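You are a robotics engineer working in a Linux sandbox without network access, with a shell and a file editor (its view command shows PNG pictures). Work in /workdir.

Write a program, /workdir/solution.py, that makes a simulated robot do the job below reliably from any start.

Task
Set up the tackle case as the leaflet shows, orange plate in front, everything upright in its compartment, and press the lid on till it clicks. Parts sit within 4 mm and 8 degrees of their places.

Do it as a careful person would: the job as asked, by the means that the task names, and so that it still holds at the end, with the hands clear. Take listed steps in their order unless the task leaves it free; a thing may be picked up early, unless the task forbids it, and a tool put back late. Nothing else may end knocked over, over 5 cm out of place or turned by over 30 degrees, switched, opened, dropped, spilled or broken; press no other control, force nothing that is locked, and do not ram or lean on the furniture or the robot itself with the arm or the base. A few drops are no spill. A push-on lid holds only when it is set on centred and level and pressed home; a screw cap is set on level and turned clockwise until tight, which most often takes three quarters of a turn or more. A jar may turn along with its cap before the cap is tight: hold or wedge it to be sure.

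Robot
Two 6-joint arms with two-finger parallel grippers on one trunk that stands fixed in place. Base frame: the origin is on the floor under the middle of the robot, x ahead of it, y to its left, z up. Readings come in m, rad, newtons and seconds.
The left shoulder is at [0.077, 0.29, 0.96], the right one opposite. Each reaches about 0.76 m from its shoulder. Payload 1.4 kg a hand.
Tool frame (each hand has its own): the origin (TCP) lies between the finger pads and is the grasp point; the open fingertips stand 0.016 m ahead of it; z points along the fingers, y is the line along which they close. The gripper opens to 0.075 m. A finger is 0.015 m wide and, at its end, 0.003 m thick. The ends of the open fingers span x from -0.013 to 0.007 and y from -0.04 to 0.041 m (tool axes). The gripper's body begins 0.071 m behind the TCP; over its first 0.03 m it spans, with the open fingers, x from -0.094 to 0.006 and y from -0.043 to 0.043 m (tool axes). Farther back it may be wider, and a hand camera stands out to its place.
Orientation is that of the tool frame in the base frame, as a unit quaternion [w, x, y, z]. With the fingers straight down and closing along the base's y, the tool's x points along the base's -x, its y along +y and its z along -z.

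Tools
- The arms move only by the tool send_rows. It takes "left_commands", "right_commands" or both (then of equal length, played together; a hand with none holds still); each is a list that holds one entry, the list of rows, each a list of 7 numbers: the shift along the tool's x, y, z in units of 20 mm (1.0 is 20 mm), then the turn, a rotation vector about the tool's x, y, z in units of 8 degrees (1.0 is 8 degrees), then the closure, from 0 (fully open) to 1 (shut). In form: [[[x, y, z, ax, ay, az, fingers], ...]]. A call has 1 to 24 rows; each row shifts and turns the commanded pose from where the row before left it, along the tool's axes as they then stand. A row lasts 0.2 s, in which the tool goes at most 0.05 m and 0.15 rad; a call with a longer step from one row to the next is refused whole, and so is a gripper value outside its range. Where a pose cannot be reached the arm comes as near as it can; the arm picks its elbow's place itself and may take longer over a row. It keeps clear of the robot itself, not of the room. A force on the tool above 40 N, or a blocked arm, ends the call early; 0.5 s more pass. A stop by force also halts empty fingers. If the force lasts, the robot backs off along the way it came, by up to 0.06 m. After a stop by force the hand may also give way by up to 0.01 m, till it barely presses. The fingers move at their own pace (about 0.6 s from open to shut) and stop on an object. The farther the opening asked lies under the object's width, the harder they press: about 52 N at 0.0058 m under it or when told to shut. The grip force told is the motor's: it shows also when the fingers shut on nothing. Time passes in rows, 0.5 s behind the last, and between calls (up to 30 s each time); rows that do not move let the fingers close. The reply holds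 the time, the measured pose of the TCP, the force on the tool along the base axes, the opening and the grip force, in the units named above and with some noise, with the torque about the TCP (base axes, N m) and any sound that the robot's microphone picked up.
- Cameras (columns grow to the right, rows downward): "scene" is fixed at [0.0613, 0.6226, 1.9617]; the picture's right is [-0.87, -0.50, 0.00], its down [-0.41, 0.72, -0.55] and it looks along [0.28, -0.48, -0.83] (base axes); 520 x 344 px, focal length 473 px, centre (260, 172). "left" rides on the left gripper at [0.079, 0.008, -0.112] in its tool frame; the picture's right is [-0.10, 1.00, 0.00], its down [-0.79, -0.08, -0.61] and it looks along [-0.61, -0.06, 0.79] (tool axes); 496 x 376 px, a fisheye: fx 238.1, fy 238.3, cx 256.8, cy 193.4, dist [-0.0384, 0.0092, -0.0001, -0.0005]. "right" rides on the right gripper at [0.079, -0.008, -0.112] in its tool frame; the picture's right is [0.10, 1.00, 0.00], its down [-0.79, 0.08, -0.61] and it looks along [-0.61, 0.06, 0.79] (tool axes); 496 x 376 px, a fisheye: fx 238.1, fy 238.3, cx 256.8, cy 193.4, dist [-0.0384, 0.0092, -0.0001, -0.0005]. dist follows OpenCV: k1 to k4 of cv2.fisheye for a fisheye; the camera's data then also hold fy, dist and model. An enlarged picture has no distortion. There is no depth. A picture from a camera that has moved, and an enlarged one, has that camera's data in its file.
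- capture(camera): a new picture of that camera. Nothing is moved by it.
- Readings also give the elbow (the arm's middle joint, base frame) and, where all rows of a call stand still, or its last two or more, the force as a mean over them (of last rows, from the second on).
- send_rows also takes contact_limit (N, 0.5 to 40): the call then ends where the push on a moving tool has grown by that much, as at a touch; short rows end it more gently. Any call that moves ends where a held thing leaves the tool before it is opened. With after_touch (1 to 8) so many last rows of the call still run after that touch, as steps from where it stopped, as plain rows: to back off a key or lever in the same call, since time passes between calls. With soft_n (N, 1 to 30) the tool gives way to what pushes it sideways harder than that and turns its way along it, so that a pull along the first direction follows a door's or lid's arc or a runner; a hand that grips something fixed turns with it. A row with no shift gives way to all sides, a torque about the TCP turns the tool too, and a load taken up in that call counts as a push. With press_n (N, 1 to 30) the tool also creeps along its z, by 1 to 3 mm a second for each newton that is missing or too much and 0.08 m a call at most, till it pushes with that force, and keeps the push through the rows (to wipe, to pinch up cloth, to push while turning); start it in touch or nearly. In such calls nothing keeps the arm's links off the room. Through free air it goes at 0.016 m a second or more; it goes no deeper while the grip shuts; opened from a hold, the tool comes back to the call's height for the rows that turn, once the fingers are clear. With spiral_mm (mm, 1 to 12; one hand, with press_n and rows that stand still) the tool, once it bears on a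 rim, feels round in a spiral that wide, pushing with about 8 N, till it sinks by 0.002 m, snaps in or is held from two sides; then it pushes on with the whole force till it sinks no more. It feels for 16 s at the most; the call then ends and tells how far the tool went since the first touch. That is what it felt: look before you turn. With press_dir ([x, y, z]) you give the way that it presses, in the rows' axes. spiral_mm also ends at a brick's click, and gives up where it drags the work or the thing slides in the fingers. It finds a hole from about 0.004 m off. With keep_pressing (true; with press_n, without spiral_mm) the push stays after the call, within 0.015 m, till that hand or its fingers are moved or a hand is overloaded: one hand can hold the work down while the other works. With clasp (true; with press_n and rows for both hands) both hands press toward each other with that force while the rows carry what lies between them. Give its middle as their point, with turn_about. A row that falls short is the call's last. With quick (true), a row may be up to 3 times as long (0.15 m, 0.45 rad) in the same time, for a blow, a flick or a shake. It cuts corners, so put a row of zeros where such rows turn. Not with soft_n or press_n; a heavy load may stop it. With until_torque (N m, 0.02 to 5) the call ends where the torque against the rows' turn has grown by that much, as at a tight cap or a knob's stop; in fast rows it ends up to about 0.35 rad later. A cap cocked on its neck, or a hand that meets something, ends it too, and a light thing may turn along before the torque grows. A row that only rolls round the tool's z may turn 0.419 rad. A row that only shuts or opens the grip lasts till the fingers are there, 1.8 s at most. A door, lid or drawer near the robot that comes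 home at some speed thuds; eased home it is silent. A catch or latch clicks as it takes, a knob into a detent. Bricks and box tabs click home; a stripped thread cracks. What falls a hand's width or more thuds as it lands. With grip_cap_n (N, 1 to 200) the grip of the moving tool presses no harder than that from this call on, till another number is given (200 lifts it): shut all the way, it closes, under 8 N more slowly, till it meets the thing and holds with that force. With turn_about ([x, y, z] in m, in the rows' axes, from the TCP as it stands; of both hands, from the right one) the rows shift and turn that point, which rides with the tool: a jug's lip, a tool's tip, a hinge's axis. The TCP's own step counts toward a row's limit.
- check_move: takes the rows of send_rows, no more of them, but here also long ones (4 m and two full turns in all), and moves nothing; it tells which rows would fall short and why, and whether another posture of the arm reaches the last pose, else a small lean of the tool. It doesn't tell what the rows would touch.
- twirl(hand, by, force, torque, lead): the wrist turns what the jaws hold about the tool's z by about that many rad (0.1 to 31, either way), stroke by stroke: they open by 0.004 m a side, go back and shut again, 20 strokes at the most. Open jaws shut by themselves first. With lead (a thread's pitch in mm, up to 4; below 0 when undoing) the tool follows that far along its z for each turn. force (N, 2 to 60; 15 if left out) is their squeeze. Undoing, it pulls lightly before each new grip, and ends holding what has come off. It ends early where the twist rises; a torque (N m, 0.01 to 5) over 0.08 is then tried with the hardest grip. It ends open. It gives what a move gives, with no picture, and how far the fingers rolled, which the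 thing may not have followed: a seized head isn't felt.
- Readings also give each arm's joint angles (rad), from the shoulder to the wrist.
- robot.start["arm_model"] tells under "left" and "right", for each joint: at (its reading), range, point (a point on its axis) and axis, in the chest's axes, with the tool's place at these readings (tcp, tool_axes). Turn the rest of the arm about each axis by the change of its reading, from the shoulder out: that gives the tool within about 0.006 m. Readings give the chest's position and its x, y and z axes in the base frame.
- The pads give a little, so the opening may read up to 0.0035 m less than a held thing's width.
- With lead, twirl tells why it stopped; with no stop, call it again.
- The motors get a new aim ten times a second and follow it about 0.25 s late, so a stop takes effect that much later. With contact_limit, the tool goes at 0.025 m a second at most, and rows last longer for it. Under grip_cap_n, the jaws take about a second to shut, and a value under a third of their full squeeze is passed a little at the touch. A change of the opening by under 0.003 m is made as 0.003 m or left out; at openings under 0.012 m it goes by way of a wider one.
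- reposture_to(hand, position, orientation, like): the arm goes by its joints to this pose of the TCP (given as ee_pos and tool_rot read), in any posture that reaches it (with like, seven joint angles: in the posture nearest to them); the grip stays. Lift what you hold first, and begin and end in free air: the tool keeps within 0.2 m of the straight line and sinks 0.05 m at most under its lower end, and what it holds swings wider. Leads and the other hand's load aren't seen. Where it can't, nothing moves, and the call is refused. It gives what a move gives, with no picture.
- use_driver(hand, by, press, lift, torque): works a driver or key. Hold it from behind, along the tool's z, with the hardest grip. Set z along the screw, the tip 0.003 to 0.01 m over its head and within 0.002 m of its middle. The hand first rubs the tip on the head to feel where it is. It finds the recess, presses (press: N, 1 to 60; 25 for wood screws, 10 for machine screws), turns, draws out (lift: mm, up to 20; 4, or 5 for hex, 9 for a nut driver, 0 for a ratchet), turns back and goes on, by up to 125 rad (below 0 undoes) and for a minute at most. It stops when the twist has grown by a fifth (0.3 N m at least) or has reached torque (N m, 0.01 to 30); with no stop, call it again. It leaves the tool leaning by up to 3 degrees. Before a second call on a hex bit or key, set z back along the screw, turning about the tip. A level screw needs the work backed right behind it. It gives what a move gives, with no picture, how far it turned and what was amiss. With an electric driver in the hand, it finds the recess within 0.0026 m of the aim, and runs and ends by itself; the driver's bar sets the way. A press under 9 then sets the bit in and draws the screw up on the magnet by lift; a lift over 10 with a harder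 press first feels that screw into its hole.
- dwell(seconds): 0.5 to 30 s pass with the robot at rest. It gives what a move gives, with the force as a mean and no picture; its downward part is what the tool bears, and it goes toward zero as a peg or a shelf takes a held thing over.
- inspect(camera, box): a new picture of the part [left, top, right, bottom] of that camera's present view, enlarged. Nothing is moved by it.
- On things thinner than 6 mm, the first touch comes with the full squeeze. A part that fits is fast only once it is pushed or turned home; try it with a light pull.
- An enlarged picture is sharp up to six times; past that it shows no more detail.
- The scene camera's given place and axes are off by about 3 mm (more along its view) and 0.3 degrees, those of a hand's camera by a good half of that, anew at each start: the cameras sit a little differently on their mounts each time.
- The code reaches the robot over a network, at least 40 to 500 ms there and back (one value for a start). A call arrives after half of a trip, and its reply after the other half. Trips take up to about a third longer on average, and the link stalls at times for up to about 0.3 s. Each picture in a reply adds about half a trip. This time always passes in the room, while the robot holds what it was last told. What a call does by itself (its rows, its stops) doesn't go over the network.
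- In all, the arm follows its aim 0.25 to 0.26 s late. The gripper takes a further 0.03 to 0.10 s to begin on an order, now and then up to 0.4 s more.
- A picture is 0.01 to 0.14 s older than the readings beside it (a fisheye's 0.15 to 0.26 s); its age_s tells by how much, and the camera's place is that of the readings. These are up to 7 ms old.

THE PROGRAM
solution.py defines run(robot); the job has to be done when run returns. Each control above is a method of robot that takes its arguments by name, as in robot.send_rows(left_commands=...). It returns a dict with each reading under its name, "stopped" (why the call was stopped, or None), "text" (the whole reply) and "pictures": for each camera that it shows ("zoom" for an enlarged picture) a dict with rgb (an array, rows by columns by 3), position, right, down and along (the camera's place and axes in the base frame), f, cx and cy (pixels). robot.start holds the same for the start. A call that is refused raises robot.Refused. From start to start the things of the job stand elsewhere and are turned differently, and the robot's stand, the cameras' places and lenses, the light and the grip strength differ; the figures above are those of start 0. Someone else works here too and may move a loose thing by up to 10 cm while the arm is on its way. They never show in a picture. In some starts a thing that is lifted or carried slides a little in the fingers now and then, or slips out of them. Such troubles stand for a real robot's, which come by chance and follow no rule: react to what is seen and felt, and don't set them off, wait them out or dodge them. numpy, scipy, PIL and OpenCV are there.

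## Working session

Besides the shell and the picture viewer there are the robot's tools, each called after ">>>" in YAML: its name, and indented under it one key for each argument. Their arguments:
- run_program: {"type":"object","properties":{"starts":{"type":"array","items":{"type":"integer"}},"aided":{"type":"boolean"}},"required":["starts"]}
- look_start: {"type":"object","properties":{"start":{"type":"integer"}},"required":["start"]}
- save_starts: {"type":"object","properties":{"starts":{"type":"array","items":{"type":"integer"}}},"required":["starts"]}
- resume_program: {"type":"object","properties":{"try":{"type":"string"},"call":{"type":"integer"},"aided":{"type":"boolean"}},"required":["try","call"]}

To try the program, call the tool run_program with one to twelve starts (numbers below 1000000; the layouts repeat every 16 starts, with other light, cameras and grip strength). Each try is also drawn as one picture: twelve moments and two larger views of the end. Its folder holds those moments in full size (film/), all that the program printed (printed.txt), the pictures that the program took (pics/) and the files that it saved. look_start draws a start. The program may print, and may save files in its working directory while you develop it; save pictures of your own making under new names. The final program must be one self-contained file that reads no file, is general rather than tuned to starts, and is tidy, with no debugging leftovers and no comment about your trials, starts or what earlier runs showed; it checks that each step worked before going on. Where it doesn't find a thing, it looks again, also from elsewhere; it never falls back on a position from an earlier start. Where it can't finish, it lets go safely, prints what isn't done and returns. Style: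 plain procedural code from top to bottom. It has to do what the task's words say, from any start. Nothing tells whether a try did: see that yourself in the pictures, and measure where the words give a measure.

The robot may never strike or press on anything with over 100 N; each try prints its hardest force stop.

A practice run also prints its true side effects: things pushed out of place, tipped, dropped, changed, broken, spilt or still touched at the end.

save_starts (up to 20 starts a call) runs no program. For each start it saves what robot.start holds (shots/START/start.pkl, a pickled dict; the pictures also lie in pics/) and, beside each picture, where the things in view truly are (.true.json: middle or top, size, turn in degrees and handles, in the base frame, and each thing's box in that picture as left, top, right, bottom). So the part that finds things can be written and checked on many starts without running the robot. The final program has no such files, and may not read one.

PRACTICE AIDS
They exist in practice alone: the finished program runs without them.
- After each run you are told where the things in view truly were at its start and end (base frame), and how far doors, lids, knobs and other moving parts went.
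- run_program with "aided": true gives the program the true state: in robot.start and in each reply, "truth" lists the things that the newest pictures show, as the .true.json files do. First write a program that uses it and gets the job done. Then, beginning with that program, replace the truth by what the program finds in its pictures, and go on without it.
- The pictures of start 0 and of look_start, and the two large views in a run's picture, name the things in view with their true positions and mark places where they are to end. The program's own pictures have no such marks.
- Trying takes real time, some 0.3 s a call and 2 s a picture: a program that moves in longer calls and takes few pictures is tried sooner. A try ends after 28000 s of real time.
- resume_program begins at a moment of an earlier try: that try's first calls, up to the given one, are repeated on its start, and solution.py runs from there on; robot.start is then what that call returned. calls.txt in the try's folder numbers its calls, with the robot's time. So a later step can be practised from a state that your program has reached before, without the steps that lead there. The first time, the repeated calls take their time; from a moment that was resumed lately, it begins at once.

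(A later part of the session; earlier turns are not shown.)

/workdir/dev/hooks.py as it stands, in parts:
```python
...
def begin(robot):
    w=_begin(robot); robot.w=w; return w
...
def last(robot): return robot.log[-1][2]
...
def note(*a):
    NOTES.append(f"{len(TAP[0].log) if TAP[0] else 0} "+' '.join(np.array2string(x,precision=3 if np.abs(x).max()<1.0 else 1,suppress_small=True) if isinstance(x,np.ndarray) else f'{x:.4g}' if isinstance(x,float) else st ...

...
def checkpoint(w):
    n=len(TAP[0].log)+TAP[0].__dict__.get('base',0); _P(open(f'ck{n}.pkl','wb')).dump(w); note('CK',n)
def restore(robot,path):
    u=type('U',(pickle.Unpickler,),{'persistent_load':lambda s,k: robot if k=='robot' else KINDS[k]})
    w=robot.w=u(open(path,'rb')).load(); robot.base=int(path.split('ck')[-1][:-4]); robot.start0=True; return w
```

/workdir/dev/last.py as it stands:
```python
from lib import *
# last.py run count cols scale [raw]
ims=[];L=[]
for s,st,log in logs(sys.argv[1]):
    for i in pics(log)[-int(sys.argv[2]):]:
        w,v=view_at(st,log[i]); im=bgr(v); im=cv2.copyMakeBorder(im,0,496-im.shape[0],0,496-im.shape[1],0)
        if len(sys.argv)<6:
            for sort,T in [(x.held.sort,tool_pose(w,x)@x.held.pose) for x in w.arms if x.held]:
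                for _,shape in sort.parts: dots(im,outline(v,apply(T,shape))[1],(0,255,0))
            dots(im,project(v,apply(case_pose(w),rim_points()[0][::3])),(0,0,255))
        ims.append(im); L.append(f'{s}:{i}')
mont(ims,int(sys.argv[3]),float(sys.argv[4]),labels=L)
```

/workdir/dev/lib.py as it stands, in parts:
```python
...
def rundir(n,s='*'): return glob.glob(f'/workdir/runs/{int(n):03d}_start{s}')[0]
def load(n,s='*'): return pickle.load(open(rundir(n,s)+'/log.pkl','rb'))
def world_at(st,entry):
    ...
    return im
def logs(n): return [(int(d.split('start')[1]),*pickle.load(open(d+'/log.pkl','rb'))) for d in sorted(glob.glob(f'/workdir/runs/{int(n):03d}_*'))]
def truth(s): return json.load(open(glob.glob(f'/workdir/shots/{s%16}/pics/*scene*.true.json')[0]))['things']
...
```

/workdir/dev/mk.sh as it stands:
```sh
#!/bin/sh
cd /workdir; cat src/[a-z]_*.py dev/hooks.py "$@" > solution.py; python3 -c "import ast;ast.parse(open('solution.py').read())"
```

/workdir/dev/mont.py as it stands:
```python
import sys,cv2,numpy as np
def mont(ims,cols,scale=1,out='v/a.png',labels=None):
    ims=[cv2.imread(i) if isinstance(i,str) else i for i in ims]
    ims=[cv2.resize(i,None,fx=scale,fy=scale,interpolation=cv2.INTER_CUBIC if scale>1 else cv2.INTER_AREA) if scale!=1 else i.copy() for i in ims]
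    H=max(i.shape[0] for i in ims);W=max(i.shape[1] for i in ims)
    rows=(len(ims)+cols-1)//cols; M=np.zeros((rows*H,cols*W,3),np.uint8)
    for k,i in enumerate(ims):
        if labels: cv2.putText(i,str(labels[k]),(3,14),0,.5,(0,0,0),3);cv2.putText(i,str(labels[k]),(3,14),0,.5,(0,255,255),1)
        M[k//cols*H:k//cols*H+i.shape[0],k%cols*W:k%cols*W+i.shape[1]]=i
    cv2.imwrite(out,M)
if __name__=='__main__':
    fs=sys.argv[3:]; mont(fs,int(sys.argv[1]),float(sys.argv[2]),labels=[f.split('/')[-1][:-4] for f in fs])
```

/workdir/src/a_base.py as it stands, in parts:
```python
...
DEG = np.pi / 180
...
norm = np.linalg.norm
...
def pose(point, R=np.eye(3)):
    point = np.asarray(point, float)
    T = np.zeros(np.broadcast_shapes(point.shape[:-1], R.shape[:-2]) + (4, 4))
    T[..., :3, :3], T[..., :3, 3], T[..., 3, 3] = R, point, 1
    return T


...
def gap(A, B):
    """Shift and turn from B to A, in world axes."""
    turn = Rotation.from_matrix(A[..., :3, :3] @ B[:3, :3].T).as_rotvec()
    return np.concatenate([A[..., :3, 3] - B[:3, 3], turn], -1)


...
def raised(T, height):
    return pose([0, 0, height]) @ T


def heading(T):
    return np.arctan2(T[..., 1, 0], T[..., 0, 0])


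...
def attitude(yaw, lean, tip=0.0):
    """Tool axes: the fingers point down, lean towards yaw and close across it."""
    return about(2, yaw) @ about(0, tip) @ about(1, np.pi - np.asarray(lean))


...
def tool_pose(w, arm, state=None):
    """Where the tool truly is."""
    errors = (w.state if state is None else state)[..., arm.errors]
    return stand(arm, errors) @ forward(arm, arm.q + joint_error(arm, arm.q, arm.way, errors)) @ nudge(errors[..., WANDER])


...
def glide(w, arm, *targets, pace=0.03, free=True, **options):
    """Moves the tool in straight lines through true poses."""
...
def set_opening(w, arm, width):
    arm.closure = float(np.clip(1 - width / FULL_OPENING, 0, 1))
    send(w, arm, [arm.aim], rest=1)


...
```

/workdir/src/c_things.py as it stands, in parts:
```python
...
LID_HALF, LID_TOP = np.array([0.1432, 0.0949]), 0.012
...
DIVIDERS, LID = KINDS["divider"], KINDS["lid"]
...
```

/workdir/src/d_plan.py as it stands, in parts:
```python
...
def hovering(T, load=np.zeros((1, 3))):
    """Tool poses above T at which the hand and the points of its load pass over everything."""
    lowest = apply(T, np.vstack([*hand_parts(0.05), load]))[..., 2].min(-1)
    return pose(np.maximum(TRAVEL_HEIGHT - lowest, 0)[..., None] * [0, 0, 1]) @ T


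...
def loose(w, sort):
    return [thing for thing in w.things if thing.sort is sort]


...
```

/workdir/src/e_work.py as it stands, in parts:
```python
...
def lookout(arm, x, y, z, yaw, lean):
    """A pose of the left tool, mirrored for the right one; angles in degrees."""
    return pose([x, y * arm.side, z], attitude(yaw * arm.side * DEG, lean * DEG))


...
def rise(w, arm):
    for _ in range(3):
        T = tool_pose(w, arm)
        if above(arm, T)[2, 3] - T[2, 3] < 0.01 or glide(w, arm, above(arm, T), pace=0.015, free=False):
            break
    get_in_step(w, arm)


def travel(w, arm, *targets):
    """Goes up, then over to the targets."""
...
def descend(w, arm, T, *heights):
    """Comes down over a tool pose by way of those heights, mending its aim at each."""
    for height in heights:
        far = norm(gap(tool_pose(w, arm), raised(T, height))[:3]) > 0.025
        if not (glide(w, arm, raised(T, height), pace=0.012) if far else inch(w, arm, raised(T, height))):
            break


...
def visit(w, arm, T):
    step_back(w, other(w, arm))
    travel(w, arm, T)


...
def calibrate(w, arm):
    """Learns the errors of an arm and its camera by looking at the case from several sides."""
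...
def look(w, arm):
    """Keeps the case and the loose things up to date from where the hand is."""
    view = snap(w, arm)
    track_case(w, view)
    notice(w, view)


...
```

```bash
cd /workdir; cat runs/027_start2/notes.txt; cat runs/027_start2/printed.txt; python3 - <<'E'
s=open('dev/lib.py').read()
s=s.replace("""def load(n,s='*'): return pickle.load(open(rundir(n,s)+'/log.pkl','rb'))""","""def _ld(d):
    st,log=pickle.load(open(d+'/log.pkl','rb'))
    if 'left' not in (st.get('pictures') or {}) or 'arm_model' not in st:
        first=min(glob.glob('/workdir/runs/*_start'+d.split('start')[1]+'/log.pkl')); st=pickle.load(open(first,'rb'))[0]
    return st,log
def load(n,s='*'): return _ld(rundir(n,s))""").replace("*pickle.load(open(d+'/log.pkl','rb')))","*_ld(d))")
open('dev/lib.py','w').write(s)
E
python3 dev/last.py 27 8 4 0.8
```

```text
4 track True False
7 track True
9 hover [ 1.4  1.  46.4  0.2 -0.6 -0. ] [0.8, 0.6, -1.0]
12 0.006 [ 0.5  0.4 41.1  0.1 -0.3 -0. ] [-4.2, -2.8, -0.1]
13 0 [-0.3  2.2 33.3  0.4  0.2  0. ] [-0.3, 0.3, 0.6]
14 -0.01 [ 0.3  2.3 33.8  0.8 -0.6  0. ] [6.5, 4.0, 5.1]
16 CK 189
17 8 [ 0.4  2.3 32.7  0.9 -0.7 -0. ] [4.4, 3.0, 8.1]
17 ["right joints allow a turn about the tool's z of: [3.142, -1.047]", 'chest position: [0.0, 0.0001, 0.9599]', 'chest axes: [[1.0, 0.0, 0.0001], [0.0, 1.0, 0.0], [-0.0001, 0.0, 1.0]]'] ['stopped', 'text', 'time', 'chest position', 'chest axes', 'truth', 'pictures', 'wall']
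17 TEXT heard: snap
18 16 [ 0.8  2.4 30.   1.  -0.9 -0.1] [2.8, 1.6, 13.7]
18 ['chest position: [-0.0001, 0.0001, 0.9599]', 'chest axes: [[1.0, 0.0, 0.0002], [0.0, 1.0, 0.0], [-0.0002, 0.0, 1.0]]', 'heard: snap'] ['stopped', 'text', 'time', 'chest position', 'chest axes', 'heard', 'truth', 'pictures', 'wall']
19 28 [ 1.2  2.7 27.9  1.  -0.9 -0.1] [-3.4, -3.5, 23.7]
19 ["right joints allow a turn about the tool's z of: [3.142, -1.047]", 'chest position: [-0.0003, 0.0, 0.9599]', 'chest axes: [[1.0, 0.0, 0.0004], [0.0, 1.0, 0.0001], [-0.0004, -0.0001, 1.0]]'] ['stopped', 'text', 'time', 'chest position', 'chest axes', 'truth', 'pictures', 'wall']Traceback (most recent call last):
  File "/workdir/dev/last.py", line 6, in <module>
    w,v=view_at(st,log[i]); im=bgr(v); im=cv2.copyMakeBorder(im,0,496-im.shape[0],0,496-im.shape[1],0)
        ~~~~~~~^^^^^^^^^^^
  File "/workdir/dev/lib.py", line 24, in view_at
    w=world_at(st,entry); p=dict(list(entry[2]['pictures'].values())[0]); p['rgb']=cv2.imdecode(p['rgb'],1)
  File "/workdir/dev/lib.py", line 15, in world_at
    w=begin(SimpleNamespace(start=st)); s=entry[3]; w.state=s['state'].copy() if len(s['state'])==57 else w.state
  File "/workdir/src/a_base.py", line 245, in begin
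    arms = [make_arm(robot.start, hand) for hand in ("left", "right")]
            ~~~~~~~~^^^^^^^^^^^^^^^^^^^
  File "/workdir/src/a_base.py", line 131, in make_arm
    mount = inv(read_pose(start, hand)) @ camera_pose(start["pictures"][hand])
                                                      ~~~~~~~~~~~~~~~~~^^^^^^
KeyError: 'right'
```

View /workdir/v/a.png

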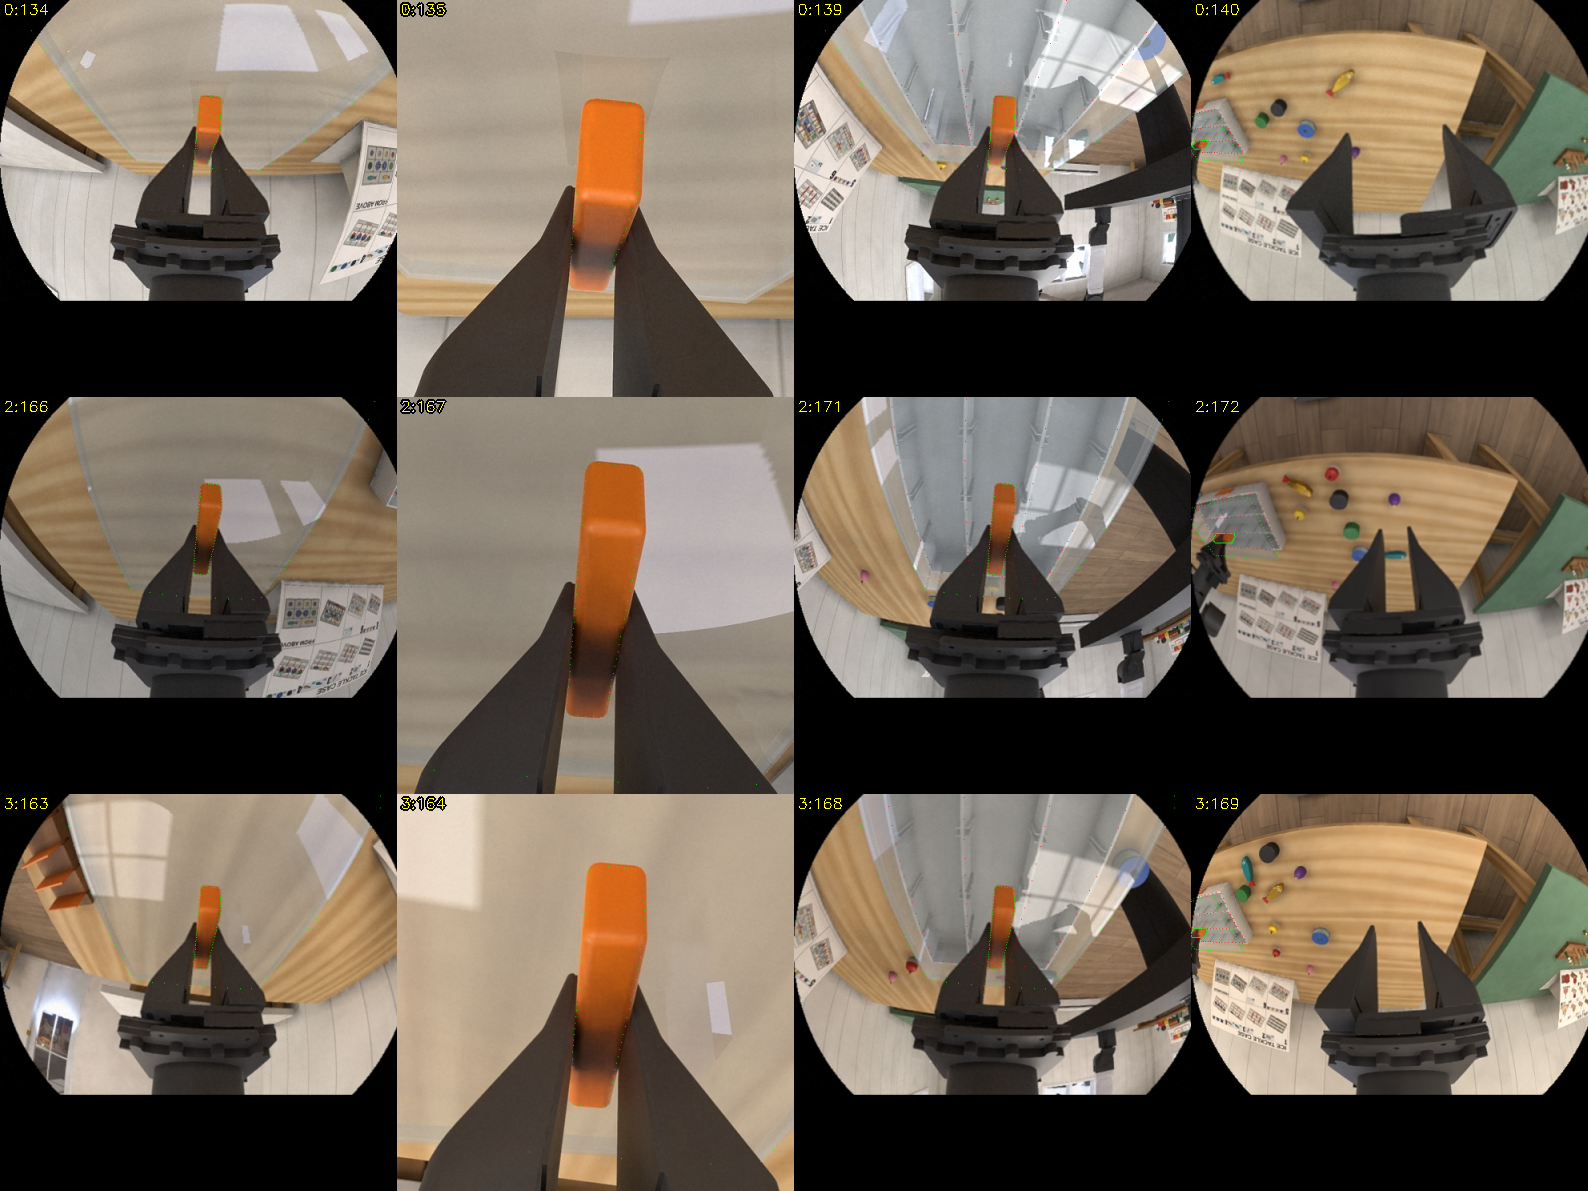

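```bash
cd /workdir; sed -i "s/if 'left' not in (st.get('pictures') or {}) or/if len(st.get('pictures') or {})<3 or/" dev/lib.py; python3 dev/last.py 27 8 4 0.75; python3 -c "
import pickle
st,log=pickle.load(open('runs/027_start2/log.pkl','rb')); print(repr(log[17][2]['heard']))"
```

```text
'snap'
```

View /workdir/v/a.png

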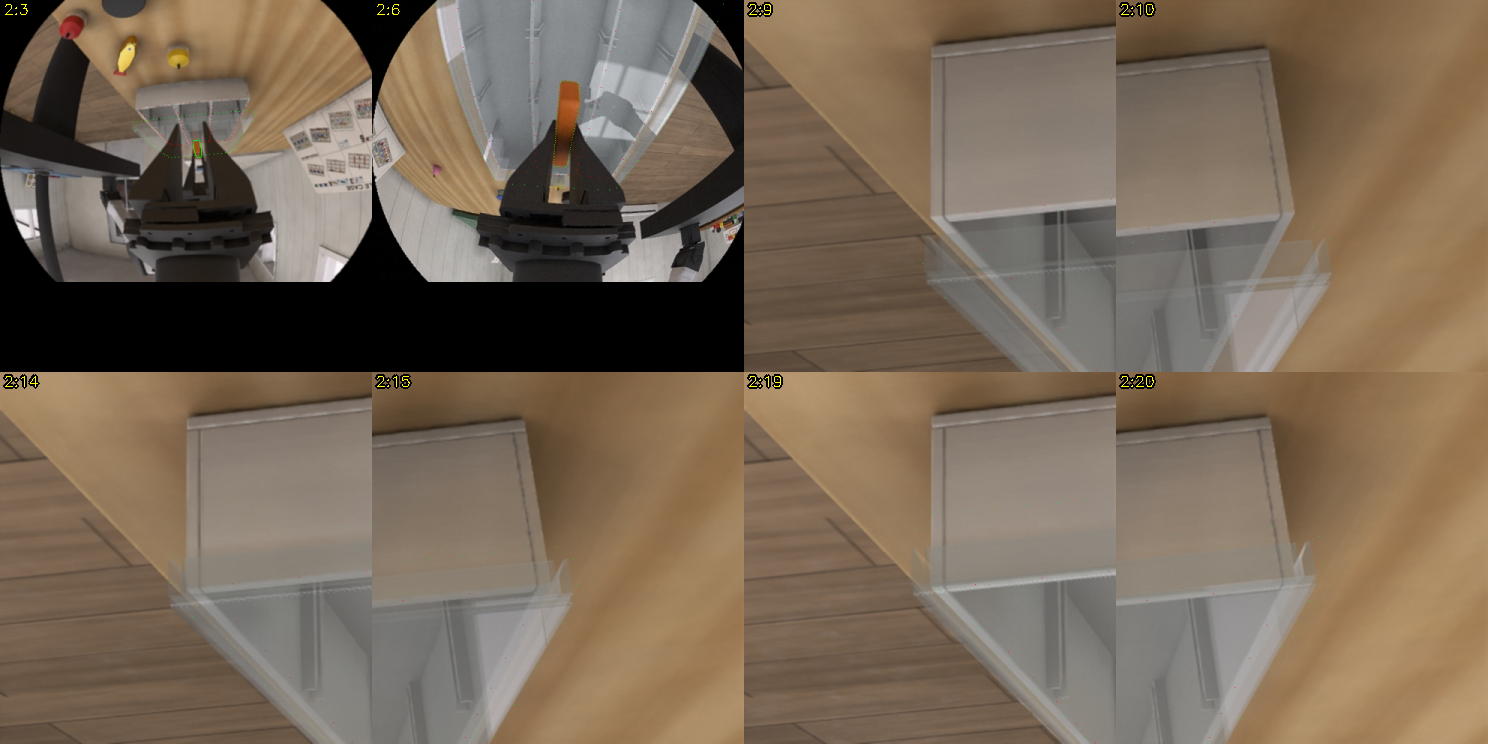

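```bash
cd /workdir
cat > dev/x9.py <<'E'
def exp(robot):
    w=begin(robot); a=w.arms[1]
    calibrate(w,a); visit(w,a,lookout(a,.5,.34,.25,0,20)); look(w,a); lid=loose(w,LID)[0]; checkpoint(w)
    for sink in (.012,.03):
        out=lid.pose[:2,3]-a.base[:2]; u=np.r_[out/norm(out),0]; note('lid',lid.pose[:2,3],heading(lid.pose))
        T=pose(lid.pose[:3,3]-.06*u+[0,0,LID_TOP],attitude(np.arctan2(u[1],u[0]),45*DEG))@pose([.004,0,-.016])
        travel(w,a,hovering(T)); set_opening(w,a,.01); descend(w,a,T,.01); glide(w,a,raised(T,-sink),pace=.01,free=False); note('down',gap(tool_pose(w,a),T)*1000,last(robot)['right_ft_force'])
        glide(w,a,pose(-.04*u)@raised(T,-sink),pace=.01,free=False); note('dragged',gap(tool_pose(w,a),T)*1000,last(robot)['right_ft_force']); rise(w,a)
        w.things=[]; look(w,a); lid=loose(w,LID)[0]
    note('lid',lid.pose[:2,3],heading(lid.pose))
E
dev/mk.sh dev/x9.py
```

```text
(no output)
```

>>> run_program:
  starts: [7,4]
  aided: true

```text
start 7: the program ran to its end; ended at 41 s after 22 calls; force stops 0; side effects: none; picture: runs/028_start7/film.png
truly, at the start (base frame, m): tackle case middle [0.662, 0.055, 0.761], turned -91.0 degrees; divider middle [0.492, -0.081, 0.766], turned -93.0 degrees; divider middle [0.49, -0.117, 0.766], turned -93.0 degrees; divider middle [0.488, -0.153, 0.766], turned -93.0 degrees; divider middle [0.486, -0.189, 0.766], turned -93.0 degrees; divider middle [0.484, -0.225, 0.766], turned -93.0 degrees; divider middle [0.482, -0.26, 0.766], turned -93.0 degrees; gold jigging lure middle [0.649, 0.415, 0.748], turned -112.0 degrees; teal jigging lure middle [0.491, 0.403, 0.748], turned -75.0 degrees; green bait pot middle [0.468, 0.246, 0.752], turned -30.0 degrees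; blue line spool middle [0.644, 0.301, 0.749], turned -180.0 degrees; blue line spool middle [0.474, 0.18, 0.749], turned 92.0 degrees; black bait pot middle [0.426, 0.101, 0.752], turned -119.0 degrees; red bobber middle [0.531, 0.048, 0.757], turned -87.0 degrees; yellow bobber middle [0.473, 0.021, 0.757], turned 137.0 degrees; pink depth weight middle [0.757, 0.36, 0.755], turned -11.0 degrees
truly, at the end (base frame, m): tackle case middle [0.662, 0.055, 0.761], turned -91.0 degrees; divider middle [0.492, -0.081, 0.766], turned -93.0 degrees; divider middle [0.49, -0.117, 0.766], turned -93.0 degrees; divider middle [0.488, -0.153, 0.766], turned -93.0 degrees; divider middle [0.486, -0.189, 0.766], turned -93.0 degrees; divider middle [0.484, -0.225, 0.766], turned -93.0 degrees; divider middle [0.482, -0.26, 0.766], turned -93.0 degrees; gold jigging lure middle [0.649, 0.415, 0.748], turned -112.0 degrees; teal jigging lure middle [0.491, 0.403, 0.748], turned -75.0 degrees; green bait pot middle [0.468, 0.246, 0.752], turned -30.0 degrees; blue line spool middle [0.644, 0.301, 0.749], turned -180.0 degrees; blue line spool middle [0.474, 0.18, 0.749], turned 92.0 degrees; black bait pot middle [0.426, 0.101, 0.752], turned -119.0 degrees; red bobber middle [0.531, 0.048, 0.757], turned -87.0 degrees; yellow bobber middle [0.473, 0.021, 0.757], turned 137.0 degrees; pink depth weight middle [0.757, 0.36, 0.755], turned -11.0 degrees
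Traceback (most recent call last):
  File "solution.py", line 1605, in run
    try: (globals().get('exp') or _run)(t)
         ~~~~~~~~~~~~~~~~~~~~~~~~~~~~~~^^^
  File "solution.py", line 1644, in exp
    w.things=[]; look(w,a); lid=loose(w,LID)[0]
                                ~~~~~~~~~~~~^^^
IndexError: list index out of range

start 4: the program ran to its end; ended at 56 s after 29 calls; force stops 0; side effects: none; picture: runs/028_start4/film.png
truly, at the start (base frame, m): tackle case middle [0.607, 0.048, 0.761], turned -89.0 degrees; divider middle [0.463, -0.227, 0.766], turned -88.0 degrees; divider middle [0.464, -0.263, 0.766], turned -88.0 degrees; divider middle [0.465, -0.299, 0.766], turned -88.0 degrees; divider middle [0.467, -0.335, 0.766], turned -88.0 degrees; divider middle [0.468, -0.371, 0.766], turned -88.0 degrees; divider middle [0.469, -0.407, 0.766], turned -88.0 degrees; gold jigging lure middle [0.692, 0.258, 0.748], turned 73.0 degrees; teal jigging lure middle [0.471, 0.366, 0.748], turned -129.0 degrees; green bait pot middle [0.435, 0.211, 0.752], turned 50.0 degrees; blue line spool middle [0.708, 0.486, 0.749], turned 67.0 degrees; blue line spool middle [0.435, -0.095, 0.749], turned 62.0 degrees; black bait pot middle [0.782, 0.318, 0.752], turned 156.0 degrees; red bobber middle [0.54, 0.265, 0.757], turned -66.0 degrees; yellow bobber middle [0.756, 0.389, 0.757], turned 6.0 degrees; pink depth weight middle [0.553, 0.338, 0.755], turned -39.0 degrees
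truly, at the end (base frame, m): tackle case middle [0.607, 0.048, 0.761], turned -89.0 degrees; divider middle [0.432, -0.227, 0.766], turned -83.0 degrees; divider middle [0.436, -0.263, 0.766], turned -83.0 degrees; divider middle [0.498, -0.294, 0.762], turned -88.0 degrees; divider middle [0.446, -0.334, 0.766], turned -83.0 degrees; divider middle [0.45, -0.37, 0.766], turned -83.0 degrees; divider middle [0.455, -0.406, 0.766], turned -83.0 degrees; gold jigging lure middle [0.692, 0.258, 0.748], turned 73.0 degrees; teal jigging lure middle [0.471, 0.366, 0.748], turned -129.0 degrees; green bait pot middle [0.435, 0.211, 0.752], turned 50.0 degrees; blue line spool middle [0.708, 0.486, 0.749], turned 67.0 degrees; blue line spool middle [0.435, -0.095, 0.749], turned 62.0 degrees; black bait pot middle [0.782, 0.318, 0.752], turned 156.0 degrees; red bobber middle [0.54, 0.265, 0.757], turned -66.0 degrees; yellow bobber middle [0.756, 0.389, 0.757], turned 6.0 degrees; pink depth weight middle [0.553, 0.338, 0.755], turned -39.0 degrees
```

```bash
cd /workdir; cat runs/028_start*/notes.txt
```

```text
15 CK 15
15 lid [ 0.636 -0.308] 1.389
19 down [ 14.9  -0.8   6.   -2.3 -74.4  -5.5] [2.8, -1.1, 3.6]
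20 dragged [-23.3   1.2   6.8   1.7 -86.9   4.3] [0.3, 0.0, 0.2]
22 lid [ 0.642 -0.308] 1.391
26 down [  27.4   -0.2    4.     0.4 -115.4   -1.1] [-3.5, 0.8, 9.1]
27 dragged [  -5.2   -0.2    9.2   -4.2 -146.3   -0.3] [4.6, 0.0, 5.6]
29 lid [ 0.643 -0.308] 1.39115 CK 15
15 lid [ 0.76  -0.275] 1.433
19 down [ 11.1   0.4   5.2   2.2 -56.    0.1] [-4.9, 0.4, 5.1]
20 dragged [-25.1  -1.3   6.2   0.6 -72.2  -1.5] [4.5, 0.9, 0.4]
```

```bash
cd /workdir; wc -l src/*.py; ls dev
```

```text
  346 src/a_base.py
  295 src/b_cam.py
  243 src/c_things.py
  255 src/d_plan.py
  437 src/e_work.py
 1576 total
a1.py
a2.py
a3.py
base.py
cam.py
d1.py
e2.py
e3.py
e4.py
e5.py
e6.py
f1.py
f2.py
f3.py
f4.py
f5.py
f6.py
f7.py
fit1.py
fit2.py
fit3.py
fit4.py
g1.py
g2.py
g3.py
hooks.py
k1.py
k2.py
kin.pkl
kin.py
last.py
lay.py
lib.py
m0.py
m1.py
mk.sh
mont.py
p1.py
p2.py
poses0.pkl
r1.py
show.py
t.py
tm.py
x1.py
x2.py
x3.py
x4.py
x5.py
x6.py
x7.py
x8.py
x9.py
```

```bash
cd /workdir; cat src/a_base.py
```

```text
"""Sets up the tackle case as the leaflet shows and presses its lid on.

Lengths are in metres. The world frame is the robot's base frame, raised so that the table top is z = 0.
The case frame has x towards the back row (the orange plate is at -x) and y to the left.
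"""
from types import SimpleNamespace

import cv2
import numpy as np
from scipy import ndimage, optimize
from scipy.spatial import ConvexHull
from scipy.spatial.transform import Rotation

DEG = np.pi / 180
inv = np.linalg.inv
norm = np.linalg.norm


class Unfinished(Exception):
    """A step could not be done."""


# ---------------------------------------------------------------- poses

def about(axis, angle):
    """Rotation matrices about a coordinate axis."""
    angle = np.asarray(angle, float)
    R = np.zeros(angle.shape + (3, 3))
    i, j = (axis + 1) % 3, (axis + 2) % 3
    R[..., axis, axis] = 1
    R[..., i, i] = R[..., j, j] = np.cos(angle)
    R[..., j, i], R[..., i, j] = np.sin(angle), -np.sin(angle)
    return R


def pose(point, R=np.eye(3)):
    point = np.asarray(point, float)
    T = np.zeros(np.broadcast_shapes(point.shape[:-1], R.shape[:-2]) + (4, 4))
    T[..., :3, :3], T[..., :3, 3], T[..., 3, 3] = R, point, 1
    return T


def flat(x, y, yaw=0.0, z=0.0):
    """Pose of something that stands level."""
    return pose(np.stack(np.broadcast_arrays(x, y, z), -1), about(2, yaw))


def nudge(step):
    """Pose from a shift and a rotation vector."""
    step = np.array(step, float)
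    return pose(step[..., :3], Rotation.from_rotvec(step[..., 3:]).as_matrix())


def offset(T):
    """Shift and rotation vector of a pose."""
    return np.concatenate([T[..., :3, 3], Rotation.from_matrix(T[..., :3, :3]).as_rotvec()], -1)


def gap(A, B):
    """Shift and turn from B to A, in world axes."""
    turn = Rotation.from_matrix(A[..., :3, :3] @ B[:3, :3].T).as_rotvec()
    return np.concatenate([A[..., :3, 3] - B[:3, 3], turn], -1)


def apply(T, points):
    return points @ np.swapaxes(T[..., :3, :3], -1, -2) + T[..., None, :3, 3]


def raised(T, height):
    return pose([0, 0, height]) @ T


def heading(T):
    return np.arctan2(T[..., 1, 0], T[..., 0, 0])


def wrap(angle, period=2 * np.pi):
    return (angle + period / 2) % period - period / 2


def attitude(yaw, lean, tip=0.0):
    """Tool axes: the fingers point down, lean towards yaw and close across it."""
    return about(2, yaw) @ about(0, tip) @ about(1, np.pi - np.asarray(lean))


def grid(*axes):
    return np.stack(np.meshgrid(*axes, indexing="ij"), -1).reshape(-1, len(axes))


# ---------------------------------------------------------------- arms

JOINTS = [0, 1, 3, 4, 5, 6]
JOINT_ZERO = np.array([0, 0, 0, 0, np.pi / 2, 0])
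JOINT_LOW = np.array([-1.6, -1.0, 0.34, -1.41, -1.35, -1.93])
JOINT_HIGH = np.array([1.6, 1.9, 2.8, 1.41, 1.35, 1.93])
FRICTION_LAG = np.array([0.0042, 0.014, 0.0075, 0.006, 0.0065, 0.006])
FULL_OPENING = 0.075
TABLE_GUESS = 0.74
BACKLASH = np.array([0.0027, 0.0002, 0.0009, 0.001, 0.0003, 0.0011])
TYPICAL_SAG = np.array([0.025, 0.019, 0.031])

# Why an arm is not where it is read: joint offsets, sag, the stand of its base, the seat of its camera, and
# a rest that wanders with the posture. One Kalman filter holds these for both arms, and the case's x, y, yaw.
OFFSETS, SAG, STAND, MOUNT, WANDER = slice(0, 6), slice(6, 9), slice(9, 15), slice(15, 21), slice(21, 27)
ERROR_SPREAD = 0.001 * np.array([9, 11, 9, 45, 22, 40, 8, 8, 8, 14, 3, 1, 3, 9, 0.1,
                                 1.1, 1.1, 2.8, 2.2, 2.2, 2.2, 0.6, 0.6, 0.6, 1.2, 1.2, 1.2])
CASE_STATE = slice(54, 57)


def read_pose(reply, hand):
    turn = Rotation.from_quat(np.roll(reply[hand + "_tool_rot"], -1))
    return pose(reply[hand + "_ee_pos"], turn.as_matrix())


def camera_pose(picture):
    axes = np.stack([picture["right"], picture["down"], picture["along"]], 1)
    return pose(picture["position"], Rotation.from_matrix(axes).as_matrix())


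def make_arm(start, hand):
    """Link lengths and camera mount of one arm, from the robot's own description."""
    model = start["arm_model"][hand]
    side = 1 if hand == "left" else -1
    sign = np.array([-side, 1, 1, 1, -side, -side])
    point = np.array(model["point"])[JOINTS]
    at = (np.array(model["at"])[JOINTS] - JOINT_ZERO) * sign
    axis = np.array(model["axis"][5])
    wrist = point[4] + axis * ((point[5] - point[4]) @ axis)
    bones = np.diff([point[1], point[2], point[3], wrist], axis=0)
    links = norm(bones, axis=1)
    mount = inv(read_pose(start, hand)) @ camera_pose(start["pictures"][hand])
    return SimpleNamespace(
        hand=hand, side=side, sign=sign, links=links, mount=mount,
        base=np.r_[point[0, :2], point[1, 2]] + start["chest position"], jut=norm(point[1, :2] - point[0, :2]),
        crook=at[2] - np.arccos(bones[0] @ bones[1] / links[0] / links[1]),
        tcp=np.array(model["tool_axes"]) @ (model["tcp"] - wrist), lens=start["pictures"][hand],
        errors=np.arange(27) + 27 * (side < 0), q=at, aim=at, bias=np.zeros(6),
        link=at, way=np.zeros(6), closure=0.0, width=FULL_OPENING, in_step=False, held=None, cast=0, post=None)


def link_angles(arm, q):
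    return np.cumsum(q[..., 1:4], -1) - [0, arm.crook, 0]


def forward(arm, q):
    """Tool pose at joint angles q."""
    angles = link_angles(arm, q)
    out, up = arm.jut + np.sin(angles) @ arm.links, np.cos(angles) @ arm.links
    R = about(2, q[..., 0]) @ about(1, angles[..., 2]) @ about(0, q[..., 4]) @ about(2, q[..., 5])
    wrist = arm.base + np.stack([out * np.cos(q[..., 0]), out * np.sin(q[..., 0]), up], -1)
    return pose(wrist + R @ arm.tcp, R)


def inverse(arm, T):
    """Joint angles for tool poses T; beyond reach, the elbow is straight."""
    wrist = T[..., :3, 3] - T[..., :3, :3] @ arm.tcp - arm.base
    azimuth = np.arctan2(wrist[..., 1], wrist[..., 0])
    M = about(2, -azimuth) @ T[..., :3, :3]
    pitch = np.arctan2(M[..., 0, 2], M[..., 2, 2]) % (2 * np.pi)
    upper, fore, last = arm.links
    out = np.hypot(wrist[..., 0], wrist[..., 1]) - arm.jut - last * np.sin(pitch)
    up = wrist[..., 2] - last * np.cos(pitch)
    bend = np.arccos(np.clip((out ** 2 + up ** 2 - upper ** 2 - fore ** 2) / (2 * upper * fore), -1, 1))
    shoulder = np.arctan2(out, up) - np.arctan2(fore * np.sin(bend), upper + fore * np.cos(bend))
    elbow = bend + arm.crook
    return np.stack([azimuth, shoulder, elbow, pitch - shoulder - elbow,
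                     -np.arcsin(np.clip(M[..., 1, 2], -1, 1)), np.arctan2(M[..., 1, 0], M[..., 1, 1])], -1)


def joint_error(arm, q, way, errors):
    """True minus read joint angles, after moving that way."""
    levers = np.sin(link_angles(arm, q)) * (arm.links + [0, 0, 0.056]) @ np.tri(3)
    return errors[..., OFFSETS] + ((TYPICAL_SAG + errors[..., SAG]) * levers) @ np.eye(6)[1:4] - BACKLASH * way


def stand(arm, errors):
    return pose(arm.base) @ nudge(errors[..., STAND]) @ pose(-arm.base)


def tool_pose(w, arm, state=None):
    """Where the tool truly is."""
    errors = (w.state if state is None else state)[..., arm.errors]
    return stand(arm, errors) @ forward(arm, arm.q + joint_error(arm, arm.q, arm.way, errors)) @ nudge(errors[..., WANDER])


def eye_pose(w, arm, state=None):
    """Where the hand's camera truly is."""
    errors = (w.state if state is None else state)[..., arm.errors]
    return tool_pose(w, arm, state) @ arm.mount @ nudge(errors[..., MOUNT])


def joints_for(w, arm, T, way=0):
    """Joint readings at which the tool truly is at T."""
    errors = w.state[arm.errors]
    q = inverse(arm, inv(stand(arm, errors)) @ T @ inv(nudge(errors[WANDER])))
    return q - joint_error(arm, q - errors[OFFSETS], way, errors)


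def case_pose(w, state=None):
    return flat(*np.moveaxis((w.state if state is None else state)[..., CASE_STATE], -1, 0))


def loosen_case(w, shift, turn):
    """Admits that the case may have moved by about that much."""
    w.spread[CASE_STATE, CASE_STATE] += np.diag([shift, shift, turn]) ** 2


def correct(w, misses, noise):
    """Kalman update that brings misses(state) towards zero; misses takes a stack of states."""
    state = w.state
    for _ in range(3):
        miss, H = slopes(misses, state)
        gain = w.spread @ H.T @ inv(H @ w.spread @ H.T + noise)
        state = w.state - gain @ (miss + H @ (w.state - state))
    keep = np.eye(len(state)) - gain @ H
    w.state, w.spread = state, keep @ w.spread @ keep.T + gain @ noise @ gain.T


def slopes(function, x):
    values = function(np.vstack([x, x + 1e-6 * np.eye(len(x))]))
    return values[0], (values[1:] - values[0]).T / 1e-6


def note_posture(w, arm, q, tool):
    """Takes joint readings, refined by the finer reading of the tool's pose."""
    miss, J = slopes(lambda q: gap(forward(arm, q), tool) * np.repeat([1, 0.25], 3), q)
    q = q - np.linalg.solve(J.T @ J + 0.0003 * np.eye(6), J.T @ miss)
    keep, wander = np.exp(-norm(q - arm.q) / 1.5), arm.errors[WANDER]
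    w.state[wander] *= keep
    w.spread[wander] *= keep
    w.spread[:, wander] *= keep
    w.spread[wander, wander] += (1 - keep ** 2) * ERROR_SPREAD[WANDER] ** 2
    arm.q, arm.link = q, np.clip(arm.link, q - BACKLASH, q + BACKLASH)
    arm.way = (q - arm.link) / BACKLASH


def take_readings(w, reply):
    for arm in w.arms:
        q = (np.array(reply[arm.hand + "_joint angles"])[JOINTS] - JOINT_ZERO) * arm.sign
        note_posture(w, arm, q, read_pose(reply, arm.hand))
        arm.width = reply[arm.hand + "_gripper_width"]


def begin(robot):
    arms = [make_arm(robot.start, hand) for hand in ("left", "right")]
    w = SimpleNamespace(robot=robot, arms=arms, random=np.random.default_rng(0), things=[], rack=[], places=leaflet(),
                        state=np.zeros(57), spread=np.diag(np.r_[ERROR_SPREAD, ERROR_SPREAD, 0.1, 0.1, 1]) ** 2)
    heights = [arm.errors[STAND][2] for arm in arms]
    w.state[heights] = -TABLE_GUESS
    w.spread[np.ix_(heights, heights)] += 0.003 ** 2
    take_readings(w, robot.start)
    return w


# ---------------------------------------------------------------- motion

def send(w, arm, aims, rest=1, **options):
    """Commands the arm through joint aims, then rests some rows. Tells whether it ran to the end."""
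    rows, T = [], forward(arm, arm.aim)
    for aim in np.clip(aims, JOINT_LOW, JOINT_HIGH):
        step = gap(forward(arm, aim), T)
        stride = np.clip(0.25 * (min(aim[2], arm.aim[2]) - arm.crook), 0.04, 0.125)
        count = int(max(norm(step[:3]) / 0.042, norm(step[3:]) / 0.125, abs(aim[2] - arm.aim[2]) / stride)) + 1
        for U in forward(arm, np.linspace(arm.aim, aim, count + 1)[1:]):
            rows.append([*(offset(inv(T) @ U) / np.repeat([0.02, 8 * DEG], 3)), arm.closure])
            T = U
        arm.aim = aim
    rows += [[0] * 6 + [arm.closure]] * rest
    for part in np.array_split(np.array(rows, float), (len(rows) + 23) // 24):
        reply = w.robot.send_rows(**{arm.hand + "_commands": [part.tolist()]}, **options)
        take_readings(w, reply)
        if reply["stopped"]:
            for each in w.arms:
                each.aim, each.in_step = each.q, False
            return False
    return True


def drive(w, arm, path, free, **options):
    """Runs the joints through a path, aiming past their friction. A move in free air teaches the aims' bias."""
    aims, last, way = [], arm.q, np.zeros(6)
    for q in path:
        moves = np.abs(q - last) > 0.0005
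        arm.link = np.where(moves & (way * (q - last) < 0), np.clip(arm.link, last - BACKLASH, last + BACKLASH), arm.link)
        way, last = np.where(moves, np.sign(q - last), way), np.where(moves, q, last)
        aims.append(q + arm.bias + way * FRICTION_LAG)
    gain = np.clip(np.abs(path[-1] - arm.q) / 0.03, 0.3, 0.6) * np.abs(way)
    done = send(w, arm, aims, **options)
    if done and free:
        arm.bias = arm.bias + gain * np.clip(path[-1] - arm.q, -0.015, 0.015)
    return done


def glide(w, arm, *targets, pace=0.03, free=True, **options):
    """Moves the tool in straight lines through true poses."""
    path, start = [], arm.q
    for T in targets:
        goal = joints_for(w, arm, T, arm.way)
        goal = np.clip(joints_for(w, arm, T, np.where(np.abs(goal - start) > 0.001, np.sign(goal - start), arm.way)),
                       JOINT_LOW, JOINT_HIGH)
        A, B = forward(arm, start), forward(arm, goal)
        length = max(norm(B[:3, 3] - A[:3, 3]), 0.3 * np.abs(goal - start).max())
        share = np.sin(np.linspace(0, np.pi / 2, int(1.4 * length / pace) + 3)[1:])[:, None]
        poses = forward(arm, start + share * (goal - start))
        poses[:, :3, 3] = A[:3, 3] + share * (B - A)[:3, 3]
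        path += list(inverse(arm, poses))
        start = goal
    return drive(w, arm, path, free, **options)


def inch(w, arm, T, slack=0.0004, pace=0.006, free=True, **options):
    """A short move to a true pose. A joint that would gain less than slack stays at rest, held by its friction."""
    need = joints_for(w, arm, T, arm.way) - arm.q
    J = slopes(lambda q: gap(forward(arm, q), forward(arm, arm.q)) * np.repeat([1, 0.06], 3), arm.q)[1]
    chosen = grid(*[[0, 1]] * 6)
    steps = np.linalg.pinv(J * chosen[:, None]) @ J @ need * chosen
    step = steps[np.argmin((((steps - need) @ J.T) ** 2).sum(1) + slack ** 2 * chosen.sum(1))]
    play = BACKLASH * (np.sign(step) - arm.way) * (step != 0)
    share = np.linspace(0, 1, int(norm(J[:3] @ step) / pace) + 2)[1:, None]
    return drive(w, arm, arm.q + play + share * step, free, **options)


def get_in_step(w, arm):
    """Rows are relative, so after a stop the command is pinned to a known pose again. Needs free air."""
    if not arm.in_step:
        arm.aim = np.clip(arm.q, JOINT_LOW + 0.05, JOINT_HIGH - 0.05)
        T = forward(arm, arm.aim)
        like = np.insert(arm.aim * arm.sign + JOINT_ZERO, 2, 0)
        turn = np.roll(Rotation.from_matrix(T[:3, :3]).as_quat(), 1)
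        take_readings(w, w.robot.reposture_to(hand=arm.hand, position=T[:3, 3].tolist(),
                                              orientation=turn.tolist(), like=like.tolist()))
        arm.in_step = True


def set_opening(w, arm, width):
    arm.closure = float(np.clip(1 - width / FULL_OPENING, 0, 1))
    send(w, arm, [arm.aim], rest=1)


def squeeze(w, arm, force):
    """Shuts the fingers with that force and returns the opening."""
    arm.closure = 1.0
    send(w, arm, [arm.aim], rest=3, grip_cap_n=force)
    return arm.width
```

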